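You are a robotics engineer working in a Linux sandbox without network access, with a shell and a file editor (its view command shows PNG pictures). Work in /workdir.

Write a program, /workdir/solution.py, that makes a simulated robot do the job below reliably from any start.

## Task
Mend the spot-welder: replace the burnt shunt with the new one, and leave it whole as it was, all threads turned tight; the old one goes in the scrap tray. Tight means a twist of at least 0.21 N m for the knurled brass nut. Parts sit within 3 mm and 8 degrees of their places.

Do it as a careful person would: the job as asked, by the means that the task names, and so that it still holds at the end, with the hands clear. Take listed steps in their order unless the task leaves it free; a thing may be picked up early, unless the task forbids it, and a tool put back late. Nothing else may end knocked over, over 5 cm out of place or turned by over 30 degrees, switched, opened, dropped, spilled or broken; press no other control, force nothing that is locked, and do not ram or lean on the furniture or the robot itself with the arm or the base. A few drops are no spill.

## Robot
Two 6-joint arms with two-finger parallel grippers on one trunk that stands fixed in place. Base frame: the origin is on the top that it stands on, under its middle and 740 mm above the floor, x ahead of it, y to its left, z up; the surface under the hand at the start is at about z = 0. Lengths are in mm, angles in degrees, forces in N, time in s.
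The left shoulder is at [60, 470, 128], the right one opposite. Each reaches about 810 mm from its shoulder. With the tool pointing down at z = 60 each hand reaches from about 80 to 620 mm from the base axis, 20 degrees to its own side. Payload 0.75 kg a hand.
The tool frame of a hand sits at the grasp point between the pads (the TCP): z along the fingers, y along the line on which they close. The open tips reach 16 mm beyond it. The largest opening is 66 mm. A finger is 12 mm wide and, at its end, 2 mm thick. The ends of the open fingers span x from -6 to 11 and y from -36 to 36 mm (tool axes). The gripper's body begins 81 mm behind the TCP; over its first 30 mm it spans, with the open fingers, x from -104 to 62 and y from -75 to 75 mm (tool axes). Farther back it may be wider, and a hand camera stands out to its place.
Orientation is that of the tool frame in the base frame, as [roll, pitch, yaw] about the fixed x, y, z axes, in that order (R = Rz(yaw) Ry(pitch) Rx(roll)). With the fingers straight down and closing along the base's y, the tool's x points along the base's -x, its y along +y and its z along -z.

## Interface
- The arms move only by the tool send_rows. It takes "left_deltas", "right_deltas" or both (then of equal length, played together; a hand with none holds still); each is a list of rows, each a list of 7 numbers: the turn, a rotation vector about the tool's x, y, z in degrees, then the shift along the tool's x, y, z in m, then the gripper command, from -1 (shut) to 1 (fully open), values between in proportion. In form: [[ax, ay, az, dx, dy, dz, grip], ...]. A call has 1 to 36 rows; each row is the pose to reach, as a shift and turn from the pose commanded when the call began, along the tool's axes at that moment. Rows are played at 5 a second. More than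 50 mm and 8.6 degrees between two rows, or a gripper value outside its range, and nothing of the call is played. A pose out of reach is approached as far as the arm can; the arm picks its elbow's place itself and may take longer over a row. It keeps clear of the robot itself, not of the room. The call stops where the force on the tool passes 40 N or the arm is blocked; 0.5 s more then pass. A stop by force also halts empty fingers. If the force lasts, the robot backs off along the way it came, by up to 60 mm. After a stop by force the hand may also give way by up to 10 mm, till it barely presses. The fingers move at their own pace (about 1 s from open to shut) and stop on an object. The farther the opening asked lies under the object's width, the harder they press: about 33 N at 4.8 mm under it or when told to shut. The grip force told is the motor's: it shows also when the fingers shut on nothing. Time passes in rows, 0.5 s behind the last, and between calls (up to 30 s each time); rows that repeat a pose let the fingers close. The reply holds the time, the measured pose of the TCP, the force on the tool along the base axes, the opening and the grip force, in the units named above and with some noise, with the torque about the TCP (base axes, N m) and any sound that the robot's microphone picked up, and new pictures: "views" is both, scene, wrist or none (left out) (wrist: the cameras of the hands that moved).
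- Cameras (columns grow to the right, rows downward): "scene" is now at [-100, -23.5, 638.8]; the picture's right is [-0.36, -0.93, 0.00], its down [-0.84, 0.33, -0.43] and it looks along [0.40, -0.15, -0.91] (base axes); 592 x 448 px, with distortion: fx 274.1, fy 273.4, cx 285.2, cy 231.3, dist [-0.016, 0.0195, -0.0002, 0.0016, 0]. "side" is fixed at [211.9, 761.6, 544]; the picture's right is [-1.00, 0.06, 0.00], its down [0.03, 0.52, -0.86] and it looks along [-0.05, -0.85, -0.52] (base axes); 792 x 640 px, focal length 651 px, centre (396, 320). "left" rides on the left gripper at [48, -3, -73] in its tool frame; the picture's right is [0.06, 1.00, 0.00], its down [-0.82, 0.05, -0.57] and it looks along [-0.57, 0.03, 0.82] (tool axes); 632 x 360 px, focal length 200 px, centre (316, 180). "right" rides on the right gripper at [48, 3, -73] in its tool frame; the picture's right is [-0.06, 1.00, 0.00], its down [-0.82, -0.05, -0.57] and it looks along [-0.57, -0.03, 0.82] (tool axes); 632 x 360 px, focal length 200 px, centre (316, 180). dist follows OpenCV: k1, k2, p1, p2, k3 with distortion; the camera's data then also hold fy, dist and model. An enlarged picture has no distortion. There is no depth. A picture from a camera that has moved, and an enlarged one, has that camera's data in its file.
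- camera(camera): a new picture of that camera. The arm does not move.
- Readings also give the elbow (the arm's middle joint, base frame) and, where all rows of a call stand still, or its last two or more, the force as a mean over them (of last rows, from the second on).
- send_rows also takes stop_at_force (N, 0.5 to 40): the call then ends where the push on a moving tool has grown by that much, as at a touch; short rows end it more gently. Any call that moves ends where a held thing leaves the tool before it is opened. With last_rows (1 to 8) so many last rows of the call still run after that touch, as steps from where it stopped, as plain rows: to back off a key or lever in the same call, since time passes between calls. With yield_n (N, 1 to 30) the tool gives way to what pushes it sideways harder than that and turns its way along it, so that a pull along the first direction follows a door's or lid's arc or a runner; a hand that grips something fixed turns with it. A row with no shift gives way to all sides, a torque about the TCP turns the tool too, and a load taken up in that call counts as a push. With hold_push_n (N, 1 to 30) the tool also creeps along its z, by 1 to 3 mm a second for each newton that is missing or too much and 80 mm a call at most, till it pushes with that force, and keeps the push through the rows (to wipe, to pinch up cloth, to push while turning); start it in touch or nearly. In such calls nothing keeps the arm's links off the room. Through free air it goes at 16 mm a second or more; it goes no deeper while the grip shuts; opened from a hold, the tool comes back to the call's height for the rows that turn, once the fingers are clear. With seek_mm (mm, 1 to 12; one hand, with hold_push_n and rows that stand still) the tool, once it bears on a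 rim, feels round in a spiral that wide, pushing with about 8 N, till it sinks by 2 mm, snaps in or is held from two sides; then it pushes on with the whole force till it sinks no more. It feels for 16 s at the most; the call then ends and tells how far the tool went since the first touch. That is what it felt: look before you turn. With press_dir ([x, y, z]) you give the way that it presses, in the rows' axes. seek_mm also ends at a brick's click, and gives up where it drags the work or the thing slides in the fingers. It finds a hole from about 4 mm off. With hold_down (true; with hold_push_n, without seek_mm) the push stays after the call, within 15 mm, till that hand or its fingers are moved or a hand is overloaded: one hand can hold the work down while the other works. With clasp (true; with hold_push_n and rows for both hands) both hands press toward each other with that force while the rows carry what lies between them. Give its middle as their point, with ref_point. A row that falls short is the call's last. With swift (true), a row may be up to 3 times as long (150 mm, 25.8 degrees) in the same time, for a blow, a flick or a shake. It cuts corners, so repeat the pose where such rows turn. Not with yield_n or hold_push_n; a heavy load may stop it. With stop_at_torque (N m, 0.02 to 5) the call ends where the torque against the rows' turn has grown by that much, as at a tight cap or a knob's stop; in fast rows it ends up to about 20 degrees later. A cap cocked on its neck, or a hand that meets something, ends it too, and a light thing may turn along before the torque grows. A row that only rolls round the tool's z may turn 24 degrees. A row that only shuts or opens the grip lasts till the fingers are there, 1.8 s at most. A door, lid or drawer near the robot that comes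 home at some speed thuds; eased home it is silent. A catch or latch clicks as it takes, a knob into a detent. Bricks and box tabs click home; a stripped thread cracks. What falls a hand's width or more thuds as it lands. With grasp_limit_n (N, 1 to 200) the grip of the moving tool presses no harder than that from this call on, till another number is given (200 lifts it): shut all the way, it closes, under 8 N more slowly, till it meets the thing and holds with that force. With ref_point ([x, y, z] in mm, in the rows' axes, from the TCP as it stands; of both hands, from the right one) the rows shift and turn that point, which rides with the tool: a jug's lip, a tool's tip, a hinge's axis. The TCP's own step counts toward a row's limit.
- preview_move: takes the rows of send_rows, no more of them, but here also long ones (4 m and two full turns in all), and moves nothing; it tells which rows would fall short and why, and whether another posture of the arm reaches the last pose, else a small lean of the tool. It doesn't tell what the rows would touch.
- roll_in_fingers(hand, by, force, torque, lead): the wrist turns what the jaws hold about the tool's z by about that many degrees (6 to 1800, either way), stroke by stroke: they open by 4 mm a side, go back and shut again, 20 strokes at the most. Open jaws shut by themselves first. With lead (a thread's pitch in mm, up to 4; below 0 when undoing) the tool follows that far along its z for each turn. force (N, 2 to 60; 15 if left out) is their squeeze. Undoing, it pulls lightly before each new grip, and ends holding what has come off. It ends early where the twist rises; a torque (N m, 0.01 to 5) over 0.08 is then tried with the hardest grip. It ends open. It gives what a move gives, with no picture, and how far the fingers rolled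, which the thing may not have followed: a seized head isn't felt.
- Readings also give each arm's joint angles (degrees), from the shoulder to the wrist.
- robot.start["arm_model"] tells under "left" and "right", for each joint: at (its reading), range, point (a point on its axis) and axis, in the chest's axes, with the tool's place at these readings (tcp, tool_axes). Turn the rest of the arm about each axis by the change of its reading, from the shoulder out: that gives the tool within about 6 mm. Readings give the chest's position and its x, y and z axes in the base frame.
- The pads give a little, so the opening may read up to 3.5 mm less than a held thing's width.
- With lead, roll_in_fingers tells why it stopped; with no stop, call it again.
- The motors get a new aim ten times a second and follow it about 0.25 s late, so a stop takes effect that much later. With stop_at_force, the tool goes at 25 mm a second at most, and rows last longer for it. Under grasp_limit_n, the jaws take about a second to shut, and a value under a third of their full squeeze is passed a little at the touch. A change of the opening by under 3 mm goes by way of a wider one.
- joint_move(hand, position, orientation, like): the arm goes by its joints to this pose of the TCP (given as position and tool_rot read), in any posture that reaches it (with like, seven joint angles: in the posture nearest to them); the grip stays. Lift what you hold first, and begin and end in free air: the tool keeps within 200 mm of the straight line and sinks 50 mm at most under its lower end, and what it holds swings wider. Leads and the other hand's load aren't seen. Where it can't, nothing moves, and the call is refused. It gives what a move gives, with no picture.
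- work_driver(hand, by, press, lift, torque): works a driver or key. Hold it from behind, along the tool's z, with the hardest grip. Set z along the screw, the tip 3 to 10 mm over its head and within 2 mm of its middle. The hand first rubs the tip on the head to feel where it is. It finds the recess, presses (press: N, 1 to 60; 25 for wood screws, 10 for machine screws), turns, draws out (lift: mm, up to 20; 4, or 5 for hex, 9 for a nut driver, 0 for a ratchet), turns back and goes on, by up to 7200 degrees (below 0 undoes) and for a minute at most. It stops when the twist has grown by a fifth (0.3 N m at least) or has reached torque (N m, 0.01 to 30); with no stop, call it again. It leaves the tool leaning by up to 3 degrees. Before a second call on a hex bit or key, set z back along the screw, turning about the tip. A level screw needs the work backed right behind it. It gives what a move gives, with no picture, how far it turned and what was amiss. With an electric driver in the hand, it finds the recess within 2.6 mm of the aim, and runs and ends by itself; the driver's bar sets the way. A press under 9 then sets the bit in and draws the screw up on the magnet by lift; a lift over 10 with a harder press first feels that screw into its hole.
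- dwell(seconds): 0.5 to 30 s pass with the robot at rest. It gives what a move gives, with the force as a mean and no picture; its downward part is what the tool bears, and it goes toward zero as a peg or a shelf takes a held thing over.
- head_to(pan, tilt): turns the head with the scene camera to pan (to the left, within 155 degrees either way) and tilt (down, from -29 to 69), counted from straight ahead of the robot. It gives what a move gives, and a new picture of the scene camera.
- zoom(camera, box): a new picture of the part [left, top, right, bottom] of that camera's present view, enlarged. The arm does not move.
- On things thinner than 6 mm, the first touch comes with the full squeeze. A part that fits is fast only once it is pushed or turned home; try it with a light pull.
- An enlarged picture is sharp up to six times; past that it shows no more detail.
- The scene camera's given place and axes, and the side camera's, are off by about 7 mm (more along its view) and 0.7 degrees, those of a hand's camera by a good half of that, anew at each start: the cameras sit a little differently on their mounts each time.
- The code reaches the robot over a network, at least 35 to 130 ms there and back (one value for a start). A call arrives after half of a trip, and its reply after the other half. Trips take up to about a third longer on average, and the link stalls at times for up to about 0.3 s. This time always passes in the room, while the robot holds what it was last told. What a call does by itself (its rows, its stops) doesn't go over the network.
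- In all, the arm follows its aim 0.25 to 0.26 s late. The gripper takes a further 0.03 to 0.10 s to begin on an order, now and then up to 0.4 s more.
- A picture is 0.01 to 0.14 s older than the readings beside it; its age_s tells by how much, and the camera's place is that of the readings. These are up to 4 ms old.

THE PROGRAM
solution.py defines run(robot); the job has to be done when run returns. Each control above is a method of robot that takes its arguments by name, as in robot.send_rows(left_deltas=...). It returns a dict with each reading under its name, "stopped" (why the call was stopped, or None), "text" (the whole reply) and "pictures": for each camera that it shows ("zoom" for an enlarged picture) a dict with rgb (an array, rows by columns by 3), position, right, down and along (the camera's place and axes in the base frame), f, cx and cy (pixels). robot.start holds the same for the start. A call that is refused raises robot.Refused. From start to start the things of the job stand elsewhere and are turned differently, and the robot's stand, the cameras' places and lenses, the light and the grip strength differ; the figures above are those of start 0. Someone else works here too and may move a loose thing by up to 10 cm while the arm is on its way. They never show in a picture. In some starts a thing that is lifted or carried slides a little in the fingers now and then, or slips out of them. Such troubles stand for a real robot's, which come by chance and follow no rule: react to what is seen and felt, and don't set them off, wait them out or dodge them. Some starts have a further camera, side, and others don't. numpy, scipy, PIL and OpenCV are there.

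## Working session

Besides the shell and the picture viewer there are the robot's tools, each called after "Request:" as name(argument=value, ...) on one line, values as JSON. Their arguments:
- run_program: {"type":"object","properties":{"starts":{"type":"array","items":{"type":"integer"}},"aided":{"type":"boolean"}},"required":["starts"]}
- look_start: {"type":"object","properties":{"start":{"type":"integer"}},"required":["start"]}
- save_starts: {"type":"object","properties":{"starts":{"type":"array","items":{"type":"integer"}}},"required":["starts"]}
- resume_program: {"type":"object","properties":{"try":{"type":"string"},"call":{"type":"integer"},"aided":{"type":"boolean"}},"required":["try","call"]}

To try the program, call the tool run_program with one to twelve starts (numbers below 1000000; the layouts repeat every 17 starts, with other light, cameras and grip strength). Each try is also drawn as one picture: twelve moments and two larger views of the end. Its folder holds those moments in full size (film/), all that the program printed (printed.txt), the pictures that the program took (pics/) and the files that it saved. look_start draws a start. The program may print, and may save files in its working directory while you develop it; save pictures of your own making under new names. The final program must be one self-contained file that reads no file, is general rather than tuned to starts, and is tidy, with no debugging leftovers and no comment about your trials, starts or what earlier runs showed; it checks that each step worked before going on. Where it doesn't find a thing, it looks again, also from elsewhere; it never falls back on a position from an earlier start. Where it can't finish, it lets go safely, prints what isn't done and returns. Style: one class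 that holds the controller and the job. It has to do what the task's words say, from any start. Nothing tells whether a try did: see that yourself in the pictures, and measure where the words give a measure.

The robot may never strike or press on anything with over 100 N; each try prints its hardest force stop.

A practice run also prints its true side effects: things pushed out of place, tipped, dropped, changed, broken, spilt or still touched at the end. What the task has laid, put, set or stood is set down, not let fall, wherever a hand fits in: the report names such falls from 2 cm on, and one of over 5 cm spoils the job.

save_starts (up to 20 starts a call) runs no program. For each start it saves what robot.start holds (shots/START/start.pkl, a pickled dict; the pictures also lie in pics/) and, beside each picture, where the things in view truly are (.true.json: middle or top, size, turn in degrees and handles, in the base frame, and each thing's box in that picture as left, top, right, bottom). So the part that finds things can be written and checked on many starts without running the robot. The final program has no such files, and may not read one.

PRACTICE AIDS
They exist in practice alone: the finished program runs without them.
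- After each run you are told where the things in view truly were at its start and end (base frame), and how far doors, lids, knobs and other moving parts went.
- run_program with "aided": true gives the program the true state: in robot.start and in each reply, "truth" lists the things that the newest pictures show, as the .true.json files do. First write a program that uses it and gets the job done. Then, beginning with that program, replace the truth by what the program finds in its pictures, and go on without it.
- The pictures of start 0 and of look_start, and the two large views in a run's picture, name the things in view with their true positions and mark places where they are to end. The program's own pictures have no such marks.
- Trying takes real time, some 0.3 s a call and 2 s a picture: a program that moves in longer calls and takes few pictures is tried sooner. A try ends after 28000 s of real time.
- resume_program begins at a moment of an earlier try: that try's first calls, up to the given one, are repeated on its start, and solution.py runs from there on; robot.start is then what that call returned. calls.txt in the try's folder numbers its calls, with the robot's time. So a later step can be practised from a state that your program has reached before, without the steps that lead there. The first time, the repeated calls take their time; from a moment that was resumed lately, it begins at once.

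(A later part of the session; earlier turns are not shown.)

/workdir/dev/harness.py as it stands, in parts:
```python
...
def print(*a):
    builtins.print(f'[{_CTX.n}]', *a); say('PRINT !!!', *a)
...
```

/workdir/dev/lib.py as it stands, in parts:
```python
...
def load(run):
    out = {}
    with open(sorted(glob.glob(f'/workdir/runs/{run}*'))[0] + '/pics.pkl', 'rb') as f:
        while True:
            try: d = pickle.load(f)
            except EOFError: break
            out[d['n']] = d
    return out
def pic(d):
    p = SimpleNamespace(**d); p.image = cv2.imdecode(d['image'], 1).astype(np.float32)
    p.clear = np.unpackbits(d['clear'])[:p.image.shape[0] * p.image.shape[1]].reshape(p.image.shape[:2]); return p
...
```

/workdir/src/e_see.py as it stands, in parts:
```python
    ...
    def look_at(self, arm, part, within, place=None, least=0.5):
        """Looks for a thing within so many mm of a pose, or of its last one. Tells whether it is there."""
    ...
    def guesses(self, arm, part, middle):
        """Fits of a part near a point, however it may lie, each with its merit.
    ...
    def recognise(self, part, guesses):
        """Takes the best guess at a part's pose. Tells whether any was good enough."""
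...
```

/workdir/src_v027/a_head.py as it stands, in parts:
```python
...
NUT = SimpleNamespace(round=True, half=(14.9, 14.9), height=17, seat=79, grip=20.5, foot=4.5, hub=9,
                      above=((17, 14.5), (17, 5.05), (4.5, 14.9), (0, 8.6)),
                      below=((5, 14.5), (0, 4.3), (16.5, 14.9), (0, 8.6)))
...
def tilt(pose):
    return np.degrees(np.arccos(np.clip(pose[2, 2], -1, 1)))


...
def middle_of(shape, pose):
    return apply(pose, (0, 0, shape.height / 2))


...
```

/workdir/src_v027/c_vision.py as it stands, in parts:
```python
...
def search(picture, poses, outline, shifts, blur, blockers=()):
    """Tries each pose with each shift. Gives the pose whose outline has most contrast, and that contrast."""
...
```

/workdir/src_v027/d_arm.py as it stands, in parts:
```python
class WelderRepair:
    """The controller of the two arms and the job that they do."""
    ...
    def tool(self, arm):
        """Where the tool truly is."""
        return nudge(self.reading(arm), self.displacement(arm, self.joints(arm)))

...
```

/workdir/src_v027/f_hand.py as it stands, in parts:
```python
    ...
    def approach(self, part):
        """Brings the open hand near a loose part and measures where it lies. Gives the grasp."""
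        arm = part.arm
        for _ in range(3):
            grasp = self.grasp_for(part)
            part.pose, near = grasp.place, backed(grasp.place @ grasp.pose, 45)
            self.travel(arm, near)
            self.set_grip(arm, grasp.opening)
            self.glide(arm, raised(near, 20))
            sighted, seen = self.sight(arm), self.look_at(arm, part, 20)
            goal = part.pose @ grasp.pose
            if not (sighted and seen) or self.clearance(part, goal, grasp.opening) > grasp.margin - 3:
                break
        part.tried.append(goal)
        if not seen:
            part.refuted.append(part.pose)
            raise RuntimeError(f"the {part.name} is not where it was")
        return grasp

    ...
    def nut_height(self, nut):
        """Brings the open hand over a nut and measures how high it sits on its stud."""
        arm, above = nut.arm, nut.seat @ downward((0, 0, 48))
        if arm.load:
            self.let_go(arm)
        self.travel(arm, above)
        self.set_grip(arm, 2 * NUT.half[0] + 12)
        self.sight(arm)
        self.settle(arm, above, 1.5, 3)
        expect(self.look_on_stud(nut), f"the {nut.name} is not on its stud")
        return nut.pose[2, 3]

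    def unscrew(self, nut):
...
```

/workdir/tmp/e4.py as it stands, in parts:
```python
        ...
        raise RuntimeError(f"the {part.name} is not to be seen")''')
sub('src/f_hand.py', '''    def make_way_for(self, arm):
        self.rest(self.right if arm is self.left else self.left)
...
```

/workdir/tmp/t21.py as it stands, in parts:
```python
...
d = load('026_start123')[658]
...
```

```bash
cd /workdir && cat tmp/t21.py | head -60; nproc; ls runs/*/pics.pkl | wc -l; python3 - <<'E'
import glob,re,numpy as np
for f in sorted(glob.glob('runs/0[12]*/out.txt')):
    last=None
    for l in open(f):
        m=re.search(r'fit \d+ look_at share ([\d.]+) (\d+)',l)
        if m: last=m[1],m[2]
        if '!!! look_at' in l and ('nut' in l or 'collar' in l): print(f[5:-8],last,l.strip()[:110])
E
```

```text
exec(open('/workdir/dev/lib.py').read())
start = pickle.load(open(sorted(glob.glob('/workdir/shots/*/start.pkl'))[0], 'rb'))
d = load('026_start123')[658]
w = WelderRepair(SimpleNamespace(start=start)); w.welder = d['welder']; arm = w.right; q = w.burnt
for p, (name, pose, held) in zip(w.parts, d['parts']): p.pose = pose; print(name, pose[:3, 3], round(tilt(pose)), held)
tool = d['pose'] @ inv(d['mount']); arm.load = q; q.in_hand = inv(tool) @ q.pose
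print('limits', arm.limits.T); print('tool', tool[:3, 3], w.solve(arm, tool)); a = w.aloft(arm, tool); print('aloft', a[:3, 3], w.solve(arm, a))
for yaw in (89, 269):
    goal = w.holding(arm, w.welder @ level((43, -355, 0), yaw)); print(yaw, w.within_reach(arm, goal), w.solve(arm, goal), w.aloft(arm, goal)[:3, 3], w.solve(arm, w.aloft(arm, goal)))
2
76
017_start104 ('0.29', '22') [446] !!! look_at right collar False
017_start104 ('0.26', '33') [447] !!! look_at right collar False
017_start104 ('0.14', '18') [448] !!! look_at right collar False
017_start104 ('0.08', '11') [449] !!! look_at right collar False
017_start104 ('0.30', '39') [453] !!! look_at right right collar False
017_start104 ('0.14', '12') [454] !!! look_at right right collar False
017_start104 ('0.19', '10') [455] !!! look_at right right collar False
017_start104 ('0.11', '14') [456] !!! look_at right right collar False
017_start104 ('0.16', '20') [460] !!! look_at right right collar False
017_start104 ('0.11', '14') [461] !!! look_at right right collar False
017_start104 ('0.12', '15') [462] !!! look_at right right collar False
017_start104 ('0.14', '18') [463] !!! look_at right right collar False
017_start104 ('0.20', '25') [464] !!! look_at right right collar False
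017_start104 ('0.10', '9') [468] !!! look_at right right collar False
017_start104 ('0.09', '12') [469] !!! look_at right right collar False
017_start104 ('0.10', '9') [470] !!! look_at right right collar False
017_start104 ('0.30', '38') [471] !!! look_at right right collar False
017_start104 ('0.11', '5') [475] !!! look_at right right collar False
017_start104 ('0.19', '25') [476] !!! look_at right right collar False
017_start104 ('0.23', '30') [477] !!! look_at right right collar False
017_start104 ('0.04', '5') [478] !!! look_at right right collar False
017_start104 ('0.32', '24') [483] !!! look_at right collar False
017_start104 ('0.29', '37') [484] !!! look_at right collar False
017_start104 ('0.18', '23') [485] !!! look_at right collar False
017_start104 ('0.08', '11') [486] !!! look_at right collar False
017_start104 ('0.22', '29') [490] !!! look_at right right collar False
017_start104 ('0.09', '9') [491] !!! look_at right right collar False
017_start104 ('0.23', '7') [492] !!! look_at right right collar False
017_start104 ('0.14', '18') [493] !!! look_at right right collar False
017_start104 ('0.16', '19') [497] !!! look_at right right collar False
017_start104 ('0.11', '14') [498] !!! look_at right right collar False
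017_start104 ('0.23', '21') [499] !!! look_at right right collar False
017_start104 ('0.13', '17') [500] !!! look_at right right collar False
017_start104 ('0.18', '23') [501] !!! look_at right right collar False
017_start104 ('0.10', '9') [505] !!! look_at right right collar False
017_start104 ('0.09', '11') [506] !!! look_at right right collar False
017_start104 ('0.26', '33') [507] !!! look_at right right collar False
017_start104 ('0.11', '14') [508] !!! look_at right right collar False
017_start104 ('0.20', '23') [512] !!! look_at right right collar False
017_start104 ('0.11', '5') [513] !!! look_at right right collar False
017_start104 ('0.21', '27') [514] !!! look_at right right collar False
017_start104 ('0.04', '5') [515] !!! look_at right right collar False
017_start104 ('0.27', '22') [520] !!! look_at right collar False
017_start104 ('0.27', '35') [521] !!! look_at right collar False
017_start104 ('0.08', '11') [522] !!! look_at right collar False
017_start104 ('0.22', '28') [523] !!! look_at right collar False
017_start104 ('0.28', '36') [527] !!! look_at right right collar False
017_start104 ('0.10', '11') [528] !!! look_at right right collar False
017_start104 ('0.21', '7') [529] !!! look_at right right collar False
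017_start104 ('0.13', '17') [530] !!! look_at right right collar False
017_start104 ('0.12', '15') [531] !!! look_at right right collar False
017_start104 ('0.17', '21') [535] !!! look_at right right collar False
017_start104 ('0.11', '14') [536] !!! look_at right right collar False
017_start104 ('0.12', '15') [537] !!! look_at right right collar False
017_start104 ('0.16', '21') [538] !!! look_at right right collar False
017_start104 ('0.20', '26') [539] !!! look_at right right collar False
017_start104 ('0.10', '9') [543] !!! look_at right right collar False
017_start104 ('0.09', '11') [544] !!! look_at right right collar False
017_start104 ('0.30', '38') [545] !!! look_at right right collar False
017_start104 ('0.11', '13') [546] !!! look_at right right collar False
017_start104 ('0.22', '25') [550] !!! look_at right right collar False
017_start104 ('0.11', '5') [551] !!! look_at right right collar False
017_start104 ('0.27', '34') [552] !!! look_at right right collar False
017_start104 ('0.04', '5') [553] !!! look_at right right collar False
017_start105 ('0.00', '0') [370] !!! look_at left left collar False [-113.12 227.13 -0.26] 0.1
017_start105 ('0.00', '0') [384] !!! look_at left collar False [-113.12 227.13 -0.26] 0.1
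018_start1 ('0.18', '22') [201] !!! look_at right nut False
018_start1 ('0.17', '15') [202] !!! look_at right nut False
018_start1 ('0.20', '27') [203] !!! look_at right nut False
018_start1 ('0.27', '36') [204] !!! look_at right nut False
018_start1 ('0.11', '14') [205] !!! look_at right nut False
018_start1 ('0.23', '9') [209] !!! look_at right right nut False
018_start1 ('0.19', '25') [210] !!! look_at right right nut False
018_start1 ('0.09', '11') [211] !!! look_at right right nut False
018_start1 ('0.23', '30') [212] !!! look_at right right nut False
018_start1 ('0.42', '15') [213] !!! look_at right right nut False
018_start1 ('0.10', '13') [217] !!! look_at right right nut False
018_start1 ('0.13', '17') [218] !!! look_at right right nut False
018_start1 ('0.15', '19') [219] !!! look_at right right nut False
018_start1 ('0.18', '23') [220] !!! look_at right right nut False
018_start1 ('0.12', '16') [221] !!! look_at right right nut False
018_start1 ('0.15', '7') [225] !!! look_at right right nut False
018_start1 ('0.25', '15') [226] !!! look_at right right nut False
018_start1 ('0.18', '24') [227] !!! look_at right right nut False
018_start1 ('0.24', '10') [228] !!! look_at right right nut False
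018_start1 ('0.17', '11') [232] !!! look_at right right nut False
018_start1 ('0.11', '5') [233] !!! look_at right right nut False
018_start1 ('0.29', '35') [234] !!! look_at right right nut False
018_start1 ('0.22', '29') [235] !!! look_at right right nut False
018_start1 ('0.30', '39') [236] !!! look_at right right nut False
018_start1 ('0.20', '24') [241] !!! look_at right nut False
018_start1 ('0.17', '15') [242] !!! look_at right nut False
018_start1 ('0.20', '27') [243] !!! look_at right nut False
018_start1 ('0.25', '33') [244] !!! look_at right nut False
018_start1 ('0.18', '13') [245] !!! look_at right nut False
018_start1 ('0.24', '9') [249] !!! look_at right right nut False
018_start1 ('0.09', '12') [250] !!! look_at right right nut False
018_start1 ('0.19', '25') [251] !!! look_at right right nut False
018_start1 ('0.27', '34') [252] !!! look_at right right nut False
018_start1 ('0.44', '16') [253] !!! look_at right right nut False
018_start1 ('0.14', '18') [257] !!! look_at right right nut False
018_start1 ('0.09', '12') [258] !!! look_at right right nut False
018_start1 ('0.19', '24') [259] !!! look_at right right nut False
018_start1 ('0.16', '20') [260] !!! look_at right right nut False
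018_start1 ('0.16', '20') [261] !!! look_at right right nut False
018_start1 ('0.18', '11') [265] !!! look_at right right nut False
018_start1 ('0.12', '6') [266] !!! look_at right right nut False
018_start1 ('0.19', '25') [267] !!! look_at right right nut False
018_start1 ('0.10', '10') [268] !!! look_at right right nut False
018_start1 ('0.18', '12') [272] !!! look_at right right nut False
018_start1 ('0.08', '4') [273] !!! look_at right right nut False
018_start1 ('0.26', '29') [274] !!! look_at right right nut False
018_start1 ('0.24', '31') [275] !!! look_at right right nut False
018_start1 ('0.28', '37') [276] !!! look_at right right nut False
018_start1 ('0.18', '22') [281] !!! look_at right nut False
018_start1 ('0.17', '15') [282] !!! look_at right nut False
018_start1 ('0.23', '31') [283] !!! look_at right nut False
018_start1 ('0.27', '35') [284] !!! look_at right nut False
018_start1 ('0.15', '11') [285] !!! look_at right nut False
018_start1 ('0.26', '9') [289] !!! look_at right right nut False
018_start1 ('0.09', '12') [290] !!! look_at right right nut False
018_start1 ('0.20', '26') [291] !!! look_at right right nut False
018_start1 ('0.26', '33') [292] !!! look_at right right nut False
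018_start1 ('0.44', '14') [293] !!! look_at right right nut False
018_start1 ('0.13', '17') [297] !!! look_at right right nut False
018_start1 ('0.09', '12') [298] !!! look_at right right nut False
018_start1 ('0.16', '20') [299] !!! look_at right right nut False
018_start1 ('0.20', '26') [300] !!! look_at right right nut False
018_start1 ('0.16', '20') [301] !!! look_at right right nut False
018_start1 ('0.18', '11') [305] !!! look_at right right nut False
018_start1 ('0.09', '3') [306] !!! look_at right right nut False
018_start1 ('0.17', '22') [307] !!! look_at right right nut False
018_start1 ('0.25', '7') [308] !!! look_at right right nut False
018_start1 ('0.18', '12') [312] !!! look_at right right nut False
018_start1 ('0.11', '5') [313] !!! look_at right right nut False
018_start1 ('0.25', '30') [314] !!! look_at right right nut False
018_start1 ('0.24', '32') [315] !!! look_at right right nut False
018_start1 ('0.22', '28') [316] !!! look_at right right nut False
018_start108 ('0.25', '32') [427] !!! look_at right collar False
018_start108 ('0.42', '19') [428] !!! look_at right collar False
018_start108 ('0.05', '7') [429] !!! look_at right collar False
018_start108 ('0.11', '14') [430] !!! look_at right collar False
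018_start108 ('0.19', '23') [434] !!! look_at right right collar False
018_start108 ('0.11', '14') [435] !!! look_at right right collar False
018_start108 ('0.09', '7') [436] !!! look_at right right collar False
018_start108 ('0.16', '21') [437] !!! look_at right right collar False
018_start108 ('0.10', '13') [441] !!! look_at right right collar False
018_start108 ('0.43', '16') [442] !!! look_at right right collar False
018_start108 ('0.07', '7') [443] !!! look_at right right collar False
018_start108 ('0.09', '12') [444] !!! look_at right right collar False
018_start108 ('0.19', '24') [445] !!! look_at right right collar False
018_start108 ('0.12', '10') [449] !!! look_at right right collar False
018_start108 ('0.19', '11') [450] !!! look_at right right collar False
018_start108 ('0.09', '12') [451] !!! look_at right right collar False
018_start108 ('0.19', '25') [452] !!! look_at right right collar False
018_start108 ('0.20', '26') [456] !!! look_at right right collar False
018_start108 ('0.22', '29') [457] !!! look_at right right collar False
018_start108 ('0.25', '32') [458] !!! look_at right right collar False
018_start108 ('0.11', '5') [459] !!! look_at right right collar False
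018_start108 ('0.23', '30') [464] !!! look_at right collar False
018_start108 ('0.37', '16') [465] !!! look_at right collar False
018_start108 ('0.05', '6') [466] !!! look_at right collar False
018_start108 ('0.11', '14') [467] !!! look_at right collar False
018_start108 ('0.18', '22') [471] !!! look_at right right collar False
018_start108 ('0.13', '17') [472] !!! look_at right right collar False
018_start108 ('0.13', '10') [473] !!! look_at right right collar False
018_start108 ('0.16', '21') [474] !!! look_at right right collar False
018_start108 ('0.16', '21') [478] !!! look_at right right collar False
018_start108 ('0.47', '16') [479] !!! look_at right right collar False
018_start108 ('0.07', '8') [480] !!! look_at right right collar False
018_start108 ('0.12', '15') [481] !!! look_at right right collar False
018_start108 ('0.10', '13') [482] !!! look_at right right collar False
018_start108 ('0.11', '9') [486] !!! look_at right right collar False
018_start108 ('0.21', '10') [487] !!! look_at right right collar False
018_start108 ('0.19', '24') [488] !!! look_at right right collar False
018_start108 ('0.07', '9') [489] !!! look_at right right collar False
018_start108 ('0.22', '28') [493] !!! look_at right right collar False
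018_start108 ('0.19', '24') [494] !!! look_at right right collar False
018_start108 ('0.35', '45') [495] !!! look_at right right collar False
018_start108 ('0.11', '5') [496] !!! look_at right right collar False
018_start108 ('0.24', '31') [501] !!! look_at right collar False
018_start108 ('0.41', '17') [502] !!! look_at right collar False
018_start108 ('0.05', '7') [503] !!! look_at right collar False
018_start108 ('0.10', '13') [504] !!! look_at right collar False
018_start108 ('0.23', '28') [508] !!! look_at right right collar False
018_start108 ('0.09', '12') [509] !!! look_at right right collar False
018_start108 ('0.16', '21') [510] !!! look_at right right collar False
018_start108 ('0.11', '8') [511] !!! look_at right right collar False
018_start108 ('0.14', '18') [515] !!! look_at right right collar False
018_start108 ('0.52', '17') [516] !!! look_at right right collar False
018_start108 ('0.08', '8') [517] !!! look_at right right collar False
018_start108 ('0.08', '10') [518] !!! look_at right right collar False
018_start108 ('0.11', '14') [519] !!! look_at right right collar False
018_start108 ('0.11', '9') [523] !!! look_at right right collar False
018_start108 ('0.20', '11') [524] !!! look_at right right collar False
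018_start108 ('0.07', '9') [525] !!! look_at right right collar False
018_start108 ('0.17', '22') [526] !!! look_at right right collar False
018_start108 ('0.24', '31') [530] !!! look_at right right collar False
018_start108 ('0.20', '25') [531] !!! look_at right right collar False
018_start108 ('0.22', '28') [532] !!! look_at right right collar False
018_start108 ('0.26', '33') [533] !!! look_at right right collar False
018_start112 ('0.23', '23') [206] !!! look_at right nut False
018_start112 ('0.26', '24') [207] !!! look_at right nut False
018_start112 ('0.29', '16') [208] !!! look_at right nut False
018_start112 ('0.23', '11') [209] !!! look_at right nut False
018_start112 ('0.25', '29') [213] !!! look_at right right nut False
018_start112 ('0.25', '27') [214] !!! look_at right right nut False
018_start112 ('0.11', '14') [215] !!! look_at right right nut False
018_start112 ('0.09', '12') [216] !!! look_at right right nut False
018_start112 ('0.20', '23') [217] !!! look_at right right nut False
018_start113 ('0.28', '28') [187] !!! look_at right nut False
018_start113 ('0.27', '25') [188] !!! look_at right nut False
018_start113 ('0.25', '33') [189] !!! look_at right nut False
018_start113 ('0.10', '13') [190] !!! look_at right nut False
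018_start113 ('0.18', '12') [191] !!! look_at right nut False
018_start113 ('0.10', '13') [195] !!! look_at right right nut False
018_start113 ('0.24', '31') [196] !!! look_at right right nut False
018_start113 ('0.15', '20') [197] !!! look_at right right nut False
018_start113 ('0.11', '14') [198] !!! look_at right right nut False
018_start113 ('0.05', '2') [199] !!! look_at right right nut False
022_start1 ('0.00', '0') [441] !!! look_at right right collar False [-113.26 -71.72 0.51] -0.3
022_start1 ('0.00', '0') [446] !!! look_at right collar False [-113.26 -71.72 0.51] -0.3
022_start102 ('0.00', '0') [459] !!! look_at right right nut False [-119.8 -149.27 1.17] -0.2
022_start102 ('0.00', '0') [464] !!! look_at right nut False [-119.8 -149.27 1.17] -0.2
023_start124 ('0.45', '34') [450] !!! look_at left left collar False [-5.33 6.03 23.38] -174.0 tilt 82
023_start128 ('0.39', '60') [119] !!! look_at left left nut False [-182.02 184.35 24.95] -111.1 tilt 140
023_start128 ('0.48', '70') [139] !!! look_at left left nut False [-184.17 180.77 24.71] 69.2 tilt 133
023_start128 ('0.35', '46') [159] !!! look_at left left nut False [-182.55 185.82 26.92] -137.0 tilt 147
023_start128 ('0.43', '66') [179] !!! look_at left left nut False [-180.37 188.7 22.14] 160.6 tilt 171
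023_start128 ('0.31', '47') [200] !!! look_at left left nut False [-179.65 179.31 24.32] -54.7 tilt 125
023_start128 ('0.23', '36') [286] !!! look_at right right nut False [-73.23 -36.33 21.99] 134.3 tilt 145
023_start128 ('0.43', '66') [307] !!! look_at right right nut False [-71.87 -44.1 15.05] 20.5 tilt 90
023_start128 ('0.38', '57') [328] !!! look_at right right nut False [-74.91 -37.39 22.35] 179.8 tilt 138
024_start108 ('0.00', '0') [631] !!! look_at left left nut False [-114.71 149.6 -0.05] -45.0 tilt 0
024_start108 ('0.30', '20') [678] !!! look_at left nut False [-86.32 214.97 126.86] -63.5 tilt 1
024_start108 ('0.10', '14') [679] !!! look_at left nut False [-86.32 214.97 126.86] -63.5 tilt 1
024_start108 ('0.14', '20') [680] !!! look_at left nut False [-86.32 214.97 126.86] -63.5 tilt 1
024_start108 ('0.06', '9') [681] !!! look_at left nut False [-86.32 214.97 126.86] -63.5 tilt 1
024_start108 ('0.06', '9') [682] !!! look_at left nut False [-86.32 214.97 126.86] -63.5 tilt 1
024_start116 ('0.24', '23') [128] !!! look_at right nut False [ 0. -65. 79.] 0.5 tilt 0
024_start116 ('0.18', '23') [129] !!! look_at right nut False [ 0. -65. 79.] 0.5 tilt 0
024_start116 ('0.25', '25') [130] !!! look_at right nut False [ 0. -65. 79.] 0.5 tilt 0
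024_start116 ('0.10', '13') [131] !!! look_at right nut False [ 0. -65. 79.] 0.5 tilt 0
024_start116 ('0.20', '26') [132] !!! look_at right nut False [ 0. -65. 79.] 0.5 tilt 0
024_start116 ('0.25', '17') [136] !!! look_at right right nut False [ 0. -65. 79.] 0.5 tilt 0
024_start116 ('0.31', '32') [137] !!! look_at right right nut False [ 0. -65. 79.] 0.5 tilt 0
024_start116 ('0.25', '37') [138] !!! look_at right right nut False [ 0. -65. 79.] 0.5 tilt 0
024_start116 ('0.31', '35') [139] !!! look_at right right nut False [ 0. -65. 79.] 0.5 tilt 0
024_start116 ('0.13', '19') [140] !!! look_at right right nut False [ 0. -65. 79.] 0.5 tilt 0
024_start116 ('0.14', '14') [144] !!! look_at right right nut False [ 0. -65. 79.] 0.5 tilt 0
024_start116 ('0.21', '27') [145] !!! look_at right right nut False [ 0. -65. 79.] 0.5 tilt 0
024_start116 ('0.17', '22') [146] !!! look_at right right nut False [ 0. -65. 79.] 0.5 tilt 0
024_start116 ('0.23', '30') [147] !!! look_at right right nut False [ 0. -65. 79.] 0.5 tilt 0
024_start116 ('0.26', '19') [148] !!! look_at right right nut False [ 0. -65. 79.] 0.5 tilt 0
024_start116 ('0.66', '92') [152] !!! look_at right right nut False [ 0. -65. 79.] 0.5 tilt 0
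024_start116 ('0.13', '15') [153] !!! look_at right right nut False [ 0. -65. 79.] 0.5 tilt 0
024_start116 ('0.18', '21') [154] !!! look_at right right nut False [ 0. -65. 79.] 0.5 tilt 0
024_start116 ('0.13', '19') [155] !!! look_at right right nut False [ 0. -65. 79.] 0.5 tilt 0
024_start116 ('0.12', '17') [156] !!! look_at right right nut False [ 0. -65. 79.] 0.5 tilt 0
024_start116 ('0.35', '45') [160] !!! look_at right right nut False [ 0. -65. 79.] 0.5 tilt 0
024_start116 ('0.25', '13') [161] !!! look_at right right nut False [ 0. -65. 79.] 0.5 tilt 0
024_start116 ('0.06', '3') [162] !!! look_at right right nut False [ 0. -65. 79.] 0.5 tilt 0
024_start116 ('0.28', '35') [163] !!! look_at right right nut False [ 0. -65. 79.] 0.5 tilt 0
024_start116 ('0.24', '5') [164] !!! look_at right right nut False [ 0. -65. 79.] 0.5 tilt 0
024_start116 ('0.22', '21') [183] !!! look_at right nut False [ 0. -65. 79.] 0.5 tilt 0
024_start116 ('0.18', '22') [184] !!! look_at right nut False [ 0. -65. 79.] 0.5 tilt 0
024_start116 ('0.29', '29') [185] !!! look_at right nut False [ 0. -65. 79.] 0.5 tilt 0
024_start116 ('0.13', '18') [186] !!! look_at right nut False [ 0. -65. 79.] 0.5 tilt 0
024_start116 ('0.10', '14') [187] !!! look_at right nut False [ 0. -65. 79.] 0.5 tilt 0
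024_start116 ('0.97', '113') [203] !!! look_at right right nut False [-122.94 161.86 16.18] -104.5 tilt 0
024_start116 ('0.21', '20') [228] !!! look_at right nut False [-122.94 161.86 16.18] -104.5 tilt 0
024_start116 ('0.17', '22') [229] !!! look_at right nut False [-122.94 161.86 16.18] -104.5 tilt 0
024_start116 ('0.32', '31') [230] !!! look_at right nut False [-122.94 161.86 16.18] -104.5 tilt 0
024_start116 ('0.10', '14') [231] !!! look_at right nut False [-122.94 161.86 16.18] -104.5 tilt 0
024_start116 ('0.08', '10') [232] !!! look_at right nut False [-122.94 161.86 16.18] -104.5 tilt 0
025_start118 ('0.00', '0') [448] !!! look_at right right collar False [-114.31 -239.34 -0.59] 60.3 tilt 0
025_start132 ('0.00', '0') [591] !!! look_at left left nut False [-114.7 148.76 0.65] -44.9 tilt 0
026_start123 ('0.27', '41') [112] !!! look_at left left nut False [15.38 71.3 87.27] -144.9 tilt 54
026_start123 ('0.21', '30') [357] !!! look_at right right nut False [ 76.14 -595.65 15. ] 29.9 tilt 90
026_start123 ('0.16', '20') [376] !!! look_at right right nut False [ 60. -566.22 15.38] -149.9 tilt 90
026_start123 ('0.29', '44') [393] !!! look_at right right nut False [ 58.98 -566.45 14.83] 29.9 tilt 90
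026_start123 ('0.26', '38') [410] !!! look_at right right nut False [ 58.37 -566.9 14.71] 32.8 tilt 90
026_start123 ('0.17', '19') [428] !!! look_at right right nut False [ 58.42 -566.52 15.03] 31.7 tilt 90
026_start128 ('0.58', '93') [113] !!! look_at left left nut False [ -0.65 65.04 109.39] -10.4 tilt 180
026_start128 ('0.47', '72') [130] !!! look_at left left nut False [ -0.71 65.03 109.42] 141.0 tilt 180
026_start128 ('0.46', '71') [147] !!! look_at left left nut False [ -0.79 65.02 109.56] 6.4 tilt 180
026_start128 ('0.40', '50') [164] !!! look_at left left nut False [18.52 66.2 81.75] -134.2 tilt 24
026_start128 ('0.26', '34') [180] !!! look_at left left nut False [30.36 70.22 70.77] 28.2 tilt 60
026_start128 ('0.05', '7') [431] !!! look_at left left collar False [-31.47 55.63 10.98] -4.2 tilt 0
026_start136 ('0.18', '18') [191] !!! look_at left nut False [-74.97 294.45 76.9 ] 39.2 tilt 20
026_start136 ('0.17', '18') [192] !!! look_at left nut False [-74.97 294.45 76.9 ] 39.2 tilt 20
026_start136 ('0.63', '12') [193] !!! look_at left nut False [-74.97 294.45 76.9 ] 39.2 tilt 20
026_start136 ('0.39', '51') [194] !!! look_at left nut False [-74.97 294.45 76.9 ] 39.2 tilt 20
026_start136 ('0.29', '16') [195] !!! look_at left nut False [-74.97 294.45 76.9 ] 39.2 tilt 20
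026_start136 ('0.53', '81') [213] !!! look_at left left nut False [26.46 88.15 86.28] -87.9 tilt 90
026_start136 ('0.19', '19') [233] !!! look_at left nut False [26.46 88.15 86.28] -87.9 tilt 90
026_start136 ('0.17', '18') [234] !!! look_at left nut False [26.46 88.15 86.28] -87.9 tilt 90
026_start136 ('0.63', '12') [235] !!! look_at left nut False [26.46 88.15 86.28] -87.9 tilt 90
026_start136 ('0.28', '37') [236] !!! look_at left nut False [26.46 88.15 86.28] -87.9 tilt 90
026_start136 ('0.30', '17') [237] !!! look_at left nut False [26.46 88.15 86.28] -87.9 tilt 90
026_start136 ('0.26', '26') [253] !!! look_at left left nut False [ 40.1 111.92 83.34] 7.4 tilt 90
026_start136 ('0.18', '24') [270] !!! look_at left left nut False [ 48.71 108.04 90.47] 179.2 tilt 90
026_start136 ('0.12', '16') [318] !!! look_at left left nut False [ 61.29 110.01 90.48] -2.9 tilt 90
026_start136 ('0.21', '27') [333] !!! look_at left left nut False [ 61.79 109.78 90.63] -4.4 tilt 90
026_start136 ('0.33', '30') [694] !!! look_at left collar False [ -9.63 93.57 130.6 ] 91.9 tilt 16
026_start136 ('0.14', '16') [695] !!! look_at left collar False [ -9.63 93.57 130.6 ] 91.9 tilt 16
026_start136 ('0.22', '17') [696] !!! look_at left collar False [ -9.63 93.57 130.6 ] 91.9 tilt 16
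026_start136 ('0.28', '37') [697] !!! look_at left collar False [ -9.63 93.57 130.6 ] 91.9 tilt 16
026_start136 ('0.48', '23') [698] !!! look_at left collar False [ -9.63 93.57 130.6 ] 91.9 tilt 16
026_start136 ('0.36', '16') [722] !!! look_at left left collar False [ 27.45 100.07 73.16] -179.8 tilt 90
026_start136 ('0.33', '30') [747] !!! look_at left collar False [ 27.45 100.07 73.16] -179.8 tilt 90
026_start136 ('0.14', '16') [748] !!! look_at left collar False [ 27.45 100.07 73.16] -179.8 tilt 90
026_start136 ('0.24', '19') [749] !!! look_at left collar False [ 27.45 100.07 73.16] -179.8 tilt 90
026_start136 ('0.32', '41') [750] !!! look_at left collar False [ 27.45 100.07 73.16] -179.8 tilt 90
026_start136 ('0.56', '27') [751] !!! look_at left collar False [ 27.45 100.07 73.16] -179.8 tilt 90
026_start136 ('0.18', '24') [762] !!! look_at left left collar False [ 27.7 107.88 72.47] 168.3 tilt 90
026_start136 ('0.33', '30') [824] !!! look_at left collar False [ 27.86 111.79 69.5 ] -0.2 tilt 90
026_start136 ('0.15', '17') [825] !!! look_at left collar False [ 27.86 111.79 69.5 ] -0.2 tilt 90
026_start136 ('0.21', '16') [826] !!! look_at left collar False [ 27.86 111.79 69.5 ] -0.2 tilt 90
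026_start136 ('0.32', '41') [827] !!! look_at left collar False [ 27.86 111.79 69.5 ] -0.2 tilt 90
026_start136 ('0.52', '25') [828] !!! look_at left collar False [ 27.86 111.79 69.5 ] -0.2 tilt 90
026_start136 ('0.22', '29') [858] !!! look_at left left collar False [ 28.22 101.82 70.05] -177.4 tilt 90
026_start136 ('0.33', '30') [883] !!! look_at left collar False [ 28.22 101.82 70.05] -177.4 tilt 90
026_start136 ('0.14', '16') [884] !!! look_at left collar False [ 28.22 101.82 70.05] -177.4 tilt 90
026_start136 ('0.39', '14') [885] !!! look_at left collar False [ 28.22 101.82 70.05] -177.4 tilt 90
026_start136 ('0.30', '39') [886] !!! look_at left collar False [ 28.22 101.82 70.05] -177.4 tilt 90
026_start136 ('0.50', '24') [887] !!! look_at left collar False [ 28.22 101.82 70.05] -177.4 tilt 90
026_start136 ('0.33', '30') [915] !!! look_at left collar False [ 26.35 109.77 70.74] -172.2 tilt 90
026_start136 ('0.14', '16') [916] !!! look_at left collar False [ 26.35 109.77 70.74] -172.2 tilt 90
026_start136 ('0.21', '16') [917] !!! look_at left collar False [ 26.35 109.77 70.74] -172.2 tilt 90
026_start136 ('0.30', '39') [918] !!! look_at left collar False [ 26.35 109.77 70.74] -172.2 tilt 90
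026_start136 ('0.48', '23') [919] !!! look_at left collar False [ 26.35 109.77 70.74] -172.2 tilt 90
026_start136 ('0.44', '19') [933] !!! look_at left left collar False [ 27.38 100.77 71.9 ] -177.0 tilt 90
026_start136 ('0.25', '34') [959] !!! look_at left left collar False [27.97 89.63 75.09] 17.3 tilt 90
```

```bash
cd /workdir && cat dev/lib.py | head -30; cat > tmp/u2.py <<'E'
exec(open('/workdir/dev/lib.py').read())
import re,sys
from multiprocessing import Pool
start = pickle.load(open(sorted(glob.glob('/workdir/shots/*/start.pkl'))[0], 'rb'))
def one(run):
    rows=[]; D=None; last=None; prev=''
    for l in open(f'/workdir/runs/{run}/out.txt'):
        m=re.search(r'fit \d+ look_at share ([\d.]+) (\d+)',l)
        if m: last=float(m[1]),int(m[2])
        if 'grasp_for' in l: prev='g'
        m=re.match(r'\[(\d+)\] (===|!!!) look_at (left|right) ((left|right) (nut|collar))',l)
        if m and prev=='g':
            prev=''
            D=D or load(run); d=D[int(m[1])]
            if not d['truth']: continue
            w=WelderRepair(SimpleNamespace(start=start)); w.welder=d['welder']
            for p,(name,pose,held) in zip(w.parts,d['parts']): p.pose=pose
            part=next(p for p in w.parts if p.name==m[4]); P=pic(d); w.picture=lambda *a:P
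            mid=middle_of(part.shape,part.pose); t0=tilt(part.pose)
            T=[o for o in d['truth'] if m[6] in o['name'] and 'centre' in o]
            o=min(T,key=lambda o:norm(o['centre']-mid),default=None)
            dist=norm(o['centre']-mid) if o else 999
            G=list(w.guesses(part.arm,part,mid)); ok=w.recognise(part,G)
            rows.append((run,int(m[1]),m[4],m[2]=='===',last[0],round(t0),round(dist),o['tilt'] if o else -1,ok,round(tilt(part.pose)),round(norm(o['centre']-middle_of(part.shape,part.pose)),1) if o else 999,round(max([g.merit for g in G],default=0))))
    return rows
if __name__=='__main__':
    runs=[f.split('/')[-2] for f in sorted(glob.glob('/workdir/runs/02[3-9]*/pics.pkl'))]
    R=sum(Pool(2).map(one,runs,1),[]); pickle.dump(R,open('/workdir/tmp/u2.pkl','wb')); print(len(R))
E
grep -n "^def " dev/lib.py
```

```text
import sys, pickle, glob
exec(''.join(open(f).read() for f in sorted(glob.glob('/workdir/src/[a-y]_*.py'))))
np.set_printoptions(precision=2, suppress=True, linewidth=200)
def load(run):
    out = {}
    with open(sorted(glob.glob(f'/workdir/runs/{run}*'))[0] + '/pics.pkl', 'rb') as f:
        while True:
            try: d = pickle.load(f)
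            except EOFError: break
            out[d['n']] = d
    return out
def pic(d):
    p = SimpleNamespace(**d); p.image = cv2.imdecode(d['image'], 1).astype(np.float32)
    p.clear = np.unpackbits(d['clear'])[:p.image.shape[0] * p.image.shape[1]].reshape(p.image.shape[:2]); return p
def overlay(p, pose, outline, blockers=(), s=1, im=None, col=(0,255,0)):
    if im is None: im = cv2.resize(p.image[..., ::-1].astype(np.uint8), None, fx=s, fy=s, interpolation=cv2.INTER_CUBIC)
    rows = seen_edges(p, pose, outline, blockers); Q = apply(inv(p.pose) @ pose, rows[:, :3])
    for a in project(p, Q[in_view(p, Q)]): cv2.circle(im, tuple((((a + .5) * s - .5) * 16).astype(int)), 14, col, -1, cv2.LINE_AA, 4)
    return im
def rectify(p, pose, o, u, v, nu, nv, k):
    U, V = np.meshgrid(np.arange(nu * k) / k, np.arange(nv * k) / k)
    P = np.array(o) + U[..., None] * np.array(u) + V[..., None] * np.array(v)
    return sample(p.image, project(p, apply(inv(p.pose) @ pose, P)))
def cases(pattern='021_*'):
    for run in sorted(glob.glob('/workdir/runs/' + pattern)):
        name = run.split('/')[-1]; D = load(name)
        with open(run + '/cases.pkl', 'rb') as f:
            while True:
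                try: c = pickle.load(f)
                except EOFError: break
4:def load(run):
12:def pic(d):
15:def overlay(p, pose, outline, blockers=(), s=1, im=None, col=(0,255,0)):
20:def rectify(p, pose, o, u, v, nu, nv, k):
24:def cases(pattern='021_*'):
32:def sheet(ims, cols, size, out='/workdir/tmp/m.jpg'):
38:def bgr(p): return np.ascontiguousarray(p.image[..., ::-1].astype(np.uint8))
```

```bash
cd /workdir && export OMP_NUM_THREADS=1 OPENBLAS_NUM_THREADS=1 && time timeout 560 python3 tmp/u2.py 2>&1 | tail -5 && python3 - <<'E'
import pickle,numpy as np
R=pickle.load(open('/workdir/tmp/u2.pkl','rb'))
flat=[r for r in R if r[5]<15 and r[6]<15 and (r[7]<15 or ('collar' in r[2] and r[7]>165))]
for k in ('nut','collar'):
    F=[r for r in flat if k in r[2]]
    print(k,len(F),'share',np.percentile([r[4] for r in F],[0,2,10,50,100]).round(2),'second look right',sum(r[8] and r[9]<10 and r[10]<6 for r in F),'merit',np.percentile([r[11] for r in F],[0,10,50]))
print('run n part seen share tilt0 dist truetilt ok tilt err merit')
for r in R:
    if r not in flat or not (r[8] and r[9]<10 and r[10]<6): print(*r)
E
```

```text
136
nut 28 share [0.71 0.72 0.76 0.83 0.91] second look right 12 merit [123.  133.5 150.5]
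collar 37 share [0.56 0.58 0.7  0.78 0.93] second look right 14 merit [ 82.  102.2 119. ]
run n part seen share tilt0 dist truetilt ok tilt err merit
023_start123 238 right nut True 0.8 90 7 90 True 90 7.9 122
023_start123 370 left collar True 0.65 0 7 180 True 0 7.7 111
023_start124 117 left nut True 0.64 88 3 90 True 90 4.7 80
023_start124 245 right nut True 0.9 179 2 180 True 180 2.5 135
023_start124 288 right nut True 0.72 86 3 90 True 90 3.4 166
023_start124 450 left collar False 0.45 82 3 90 True 90 0.9 139
023_start124 474 left collar True 0.64 82 3 90 True 90 1.3 127
023_start128 119 left nut False 0.39 140 7 90 True 90 5.9 93
023_start128 139 left nut False 0.48 133 7 90 True 90 1.5 109
023_start128 159 left nut False 0.35 147 8 90 True 90 4.6 126
023_start128 179 left nut False 0.43 171 6 90 True 90 0.9 206
023_start128 200 left nut False 0.31 125 6 90 True 90 6.6 109
023_start128 286 right nut False 0.23 145 10 90 True 90 6.8 109
023_start128 307 right nut False 0.43 90 6 90 True 90 5.4 92
023_start128 328 right nut False 0.38 138 10 90 True 90 6.4 97
023_start128 349 right nut True 0.7 90 6 90 True 90 5.2 159
023_start128 412 right collar True 0.77 0 7 180 True 0 6.5 122
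023_start128 476 left collar True 0.63 16 190 0 True 0 191.9 102
023_start129 112 left nut True 0.84 179 6 180 True 180 6.8 157
023_start129 146 left nut True 0.65 91 6 90 True 90 3.6 62
023_start129 172 left nut True 0.5 98 6 90 True 90 8.3 205
023_start129 357 right collar True 0.77 0 6 0 True 0 6.7 119
024_start106 384 left collar True 0.82 0 8 0 True 0 6.6 137
024_start106 435 right collar True 0.77 0 8 0 True 0 9.5 117
024_start106 482 right nut True 0.8 0 8 0 True 0 8.4 140
024_start106 595 left nut True 0.86 0 8 0 True 0 7.7 160
024_start108 631 left nut False 0.0 0 75 0 False 0 74.9 0
024_start111 227 right collar True 0.81 0 11 180 True 0 10.8 127
024_start111 414 left collar True 0.63 0 126 0 True 0 125.5 90
024_start111 458 right collar True 0.56 0 13 180 True 0 12.4 82
024_start111 502 right nut True 0.8 0 13 0 True 0 11.1 150
024_start111 608 left nut True 0.8 0 10 0 True 0 10.3 143
024_start112 277 left collar True 0.92 0 8 0 True 0 7.9 146
024_start112 307 left collar True 0.93 0 8 0 True 0 8.5 151
024_start112 450 left collar True 0.75 0 9 0 True 0 7.8 112
024_start112 499 right collar True 0.8 0 12 0 True 0 9.8 119
024_start112 544 right nut True 0.89 0 9 0 True 0 8.6 167
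024_start112 644 left nut True 0.77 0 9 0 True 0 8.8 144
024_start116 203 right nut False 0.97 0 23 0 False 0 23.2 0
025_start116 429 left collar True 0.71 0 10 0 True 0 10.3 103
025_start116 482 right collar True 0.77 0 8 0 True 0 7.6 112
025_start116 533 right nut True 0.79 0 9 0 True 0 7.5 144
025_start116 642 left nut True 0.8 0 8 0 True 0 9.3 151
025_start117 378 left collar True 0.77 0 8 0 True 0 7.9 112
025_start117 434 right collar True 0.8 0 9 0 True 0 8.9 119
025_start117 478 right nut True 0.77 0 9 0 True 0 9.0 130
025_start117 598 left nut True 0.78 0 8 0 True 0 8.3 143
025_start118 404 left collar True 0.84 0 9 0 True 0 8.4 132
025_start118 448 right collar False 0.0 0 101 0 False 0 100.7 0
025_start118 462 right collar True 0.8 0 10 0 True 0 10.1 119
025_start118 512 right nut True 0.83 0 10 0 True 0 9.4 149
025_start118 634 left nut True 0.84 0 9 0 True 0 8.7 148
025_start119 358 left collar True 0.84 0 11 0 True 0 10.7 133
025_start119 404 right collar True 0.77 0 11 0 True 0 13.5 113
025_start119 461 right nut True 0.88 0 11 0 True 0 11.9 154
025_start119 576 left nut True 0.91 0 11 0 True 0 9.9 169
025_start133 384 left collar True 0.83 0 17 0 True 0 17.3 125
025_start133 428 right collar True 0.74 0 17 0 True 0 16.7 112
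025_start133 474 right nut True 0.88 0 17 0 True 0 16.7 161
025_start133 583 left nut True 0.79 0 18 0 True 0 17.7 138
025_start134 372 left collar True 0.8 0 6 0 True 0 7.0 126
026_start123 112 left nut False 0.27 54 12 0 False 54 12.5 0
026_start123 125 left nut True 0.44 54 12 0 True 50 10.9 76
026_start123 240 right nut True 0.9 180 7 180 True 180 7.1 184
026_start123 270 right nut True 0.77 180 7 180 True 177 4.5 120
026_start123 314 right nut True 0.64 90 5 90 True 90 5.6 157
026_start123 357 right nut False 0.21 90 19 0 True 0 13.9 151
026_start123 373 right nut True 0.43 90 13 0 True 0 10.1 139
026_start123 393 right nut False 0.29 90 12 0 True 0 9.8 136
026_start123 410 right nut False 0.26 90 12 0 True 0 11.9 150
026_start123 428 right nut False 0.17 90 12 0 True 0 8.4 136
026_start124 224 right nut True 0.89 180 3 180 True 179 3.5 167
026_start124 277 right nut True 0.6 90 6 90 True 90 5.9 80
026_start124 357 right collar True 0.93 30 2 30 True 32 2.3 117
026_start128 113 left nut False 0.58 180 9 0 True 52 14.6 66
026_start128 130 left nut False 0.47 180 9 0 True 90 8.9 134
026_start128 147 left nut False 0.46 180 9 0 True 0 5.6 109
026_start128 164 left nut False 0.4 24 21 0 False 24 21.0 58
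026_start128 180 left nut False 0.26 60 35 0 False 60 34.8 59
026_start128 259 right nut True 0.65 90 7 90 True 90 7.8 158
026_start128 344 right collar True 0.9 90 7 90 True 90 6.4 207
026_start128 428 left collar True 0.71 0 7 180 True 0 6.7 112
026_start136 111 left nut True 0.78 180 2 180 True 180 3.1 128
026_start136 153 left nut True 0.67 90 2 90 True 90 2.2 160
026_start136 207 left nut True 0.36 90 149 0 True 90 131.1 77
026_start136 213 left nut False 0.53 90 155 0 False 90 154.6 51
026_start136 248 left nut True 0.57 90 170 0 True 90 158.2 86
026_start136 270 left nut False 0.18 90 172 0 False 90 172.1 52
026_start136 285 left nut True 0.43 90 172 0 True 90 174.5 84
026_start136 291 left nut True 0.5 90 161 0 True 90 146.8 92
026_start136 318 left nut False 0.12 90 178 0 False 90 177.7 41
026_start136 333 left nut False 0.21 90 178 0 True 90 159.6 68
026_start136 420 right nut True 0.84 180 3 180 True 180 4.5 165
026_start136 464 right nut True 0.76 90 3 90 True 90 2.8 130
026_start136 658 left collar True 0.84 16 1 19 True 0 2.1 121
026_start136 714 left collar True 0.49 90 50 90 True 90 53.3 81
026_start136 762 left collar False 0.18 90 51 90 False 90 50.7 26
026_start136 783 left collar True 0.36 90 47 90 True 90 48.8 89
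026_start136 853 left collar True 0.31 90 48 90 False 90 47.5 59
026_start136 930 left collar True 0.42 90 50 90 True 90 58.2 65
026_start136 956 left collar True 0.59 90 53 90 True 90 41.0 61
026_start137 113 left nut True 0.84 180 4 180 True 180 4.5 165
026_start137 157 left nut True 0.74 90 5 90 True 90 3.4 126
026_start137 274 right nut True 0.84 180 5 180 True 180 6.8 164
026_start137 318 right nut True 0.72 90 5 90 True 90 6.4 96
026_start138 231 right nut True 0.79 90 11 90 True 90 13.9 148
029_start2019 370 left collar True 0.9 0 13 0 True 0 14.1 147
029_start2019 427 right collar True 0.78 0 14 0 True 0 13.5 110
029_start2019 482 right nut True 0.85 0 13 0 True 0 13.6 159
029_start2019 591 left nut True 0.73 0 12 0 True 0 12.3 123
real	1m20.502s
user	2m34.524s
sys	0m1.905s
```

```bash
cd /workdir && python3 - <<'E'
p='src/f_hand.py'; s=open(p).read()
def rep(a,b):
    global s
    assert s.count(a)==1,a
    s=s.replace(a,b)
rep('''        """Brings the open hand near a loose part and measures where it lies. Gives the grasp."""
        arm = part.arm
        for _ in range(3):
''','''        """Brings the open hand near a loose part and measures where it lies. Gives the grasp.

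        A part that does not look as expected is tried in every attitude before it counts as gone.
        """
        arm = part.arm
        for least in (0.5, 0.4, 0.4):
''')
rep('''self.look_at(arm, part, 20)
            goal = part.pose @ grasp.pose
''','''self.look_at(arm, part, 20, least=least)
            goal = part.pose @ grasp.pose
            if not seen and self.recognise(part, self.guesses(arm, part, middle_of(part.shape, part.pose))):
                continue
''')
rep('''        """Brings the open hand over a nut and measures how high it sits on its stud."""
''','''        """Brings the open hand over a nut and measures how high it sits, by where the line of sight meets the stud."""
''')
rep('''        return nut.pose[2, 3]
''','''        ray = middle_of(NUT, nut.pose) - (self.tool(arm) @ arm.mount)[:3, 3]
        return nut.pose[2, 3] + ray[2] * ((nut.seat - nut.pose)[:2, 3] @ ray[:2]) / (ray[:2] @ ray[:2])
''')
open(p,'w').write(s)
E
diff src_v027/f_hand.py src/f_hand.py; awk 'length>120' src/*.py | wc -l; dev/mk.sh exp22 && echo built
```

```text
208c208,211
<         """Brings the open hand near a loose part and measures where it lies. Gives the grasp."""
---
>         """Brings the open hand near a loose part and measures where it lies. Gives the grasp.
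> 
>         A part that does not look as expected is tried in every attitude before it counts as gone.
>         """
210c213
<         for _ in range(3):
---
>         for least in (0.5, 0.4, 0.4):
216c219
<             sighted, seen = self.sight(arm), self.look_at(arm, part, 20)
---
>             sighted, seen = self.sight(arm), self.look_at(arm, part, 20, least=least)
217a221,222
>             if not seen and self.recognise(part, self.guesses(arm, part, middle_of(part.shape, part.pose))):
>                 continue
278c283
<         """Brings the open hand over a nut and measures how high it sits on its stud."""
---
>         """Brings the open hand over a nut and measures how high it sits, by where the line of sight meets the stud."""
287c292,293
<         return nut.pose[2, 3]
---
>         ray = middle_of(NUT, nut.pose) - (self.tool(arm) @ arm.mount)[:3, 3]
>         return nut.pose[2, 3] + ray[2] * ((nut.seat - nut.pose)[:2, 3] @ ray[:2]) / (ray[:2] @ ray[:2])
0
built
```

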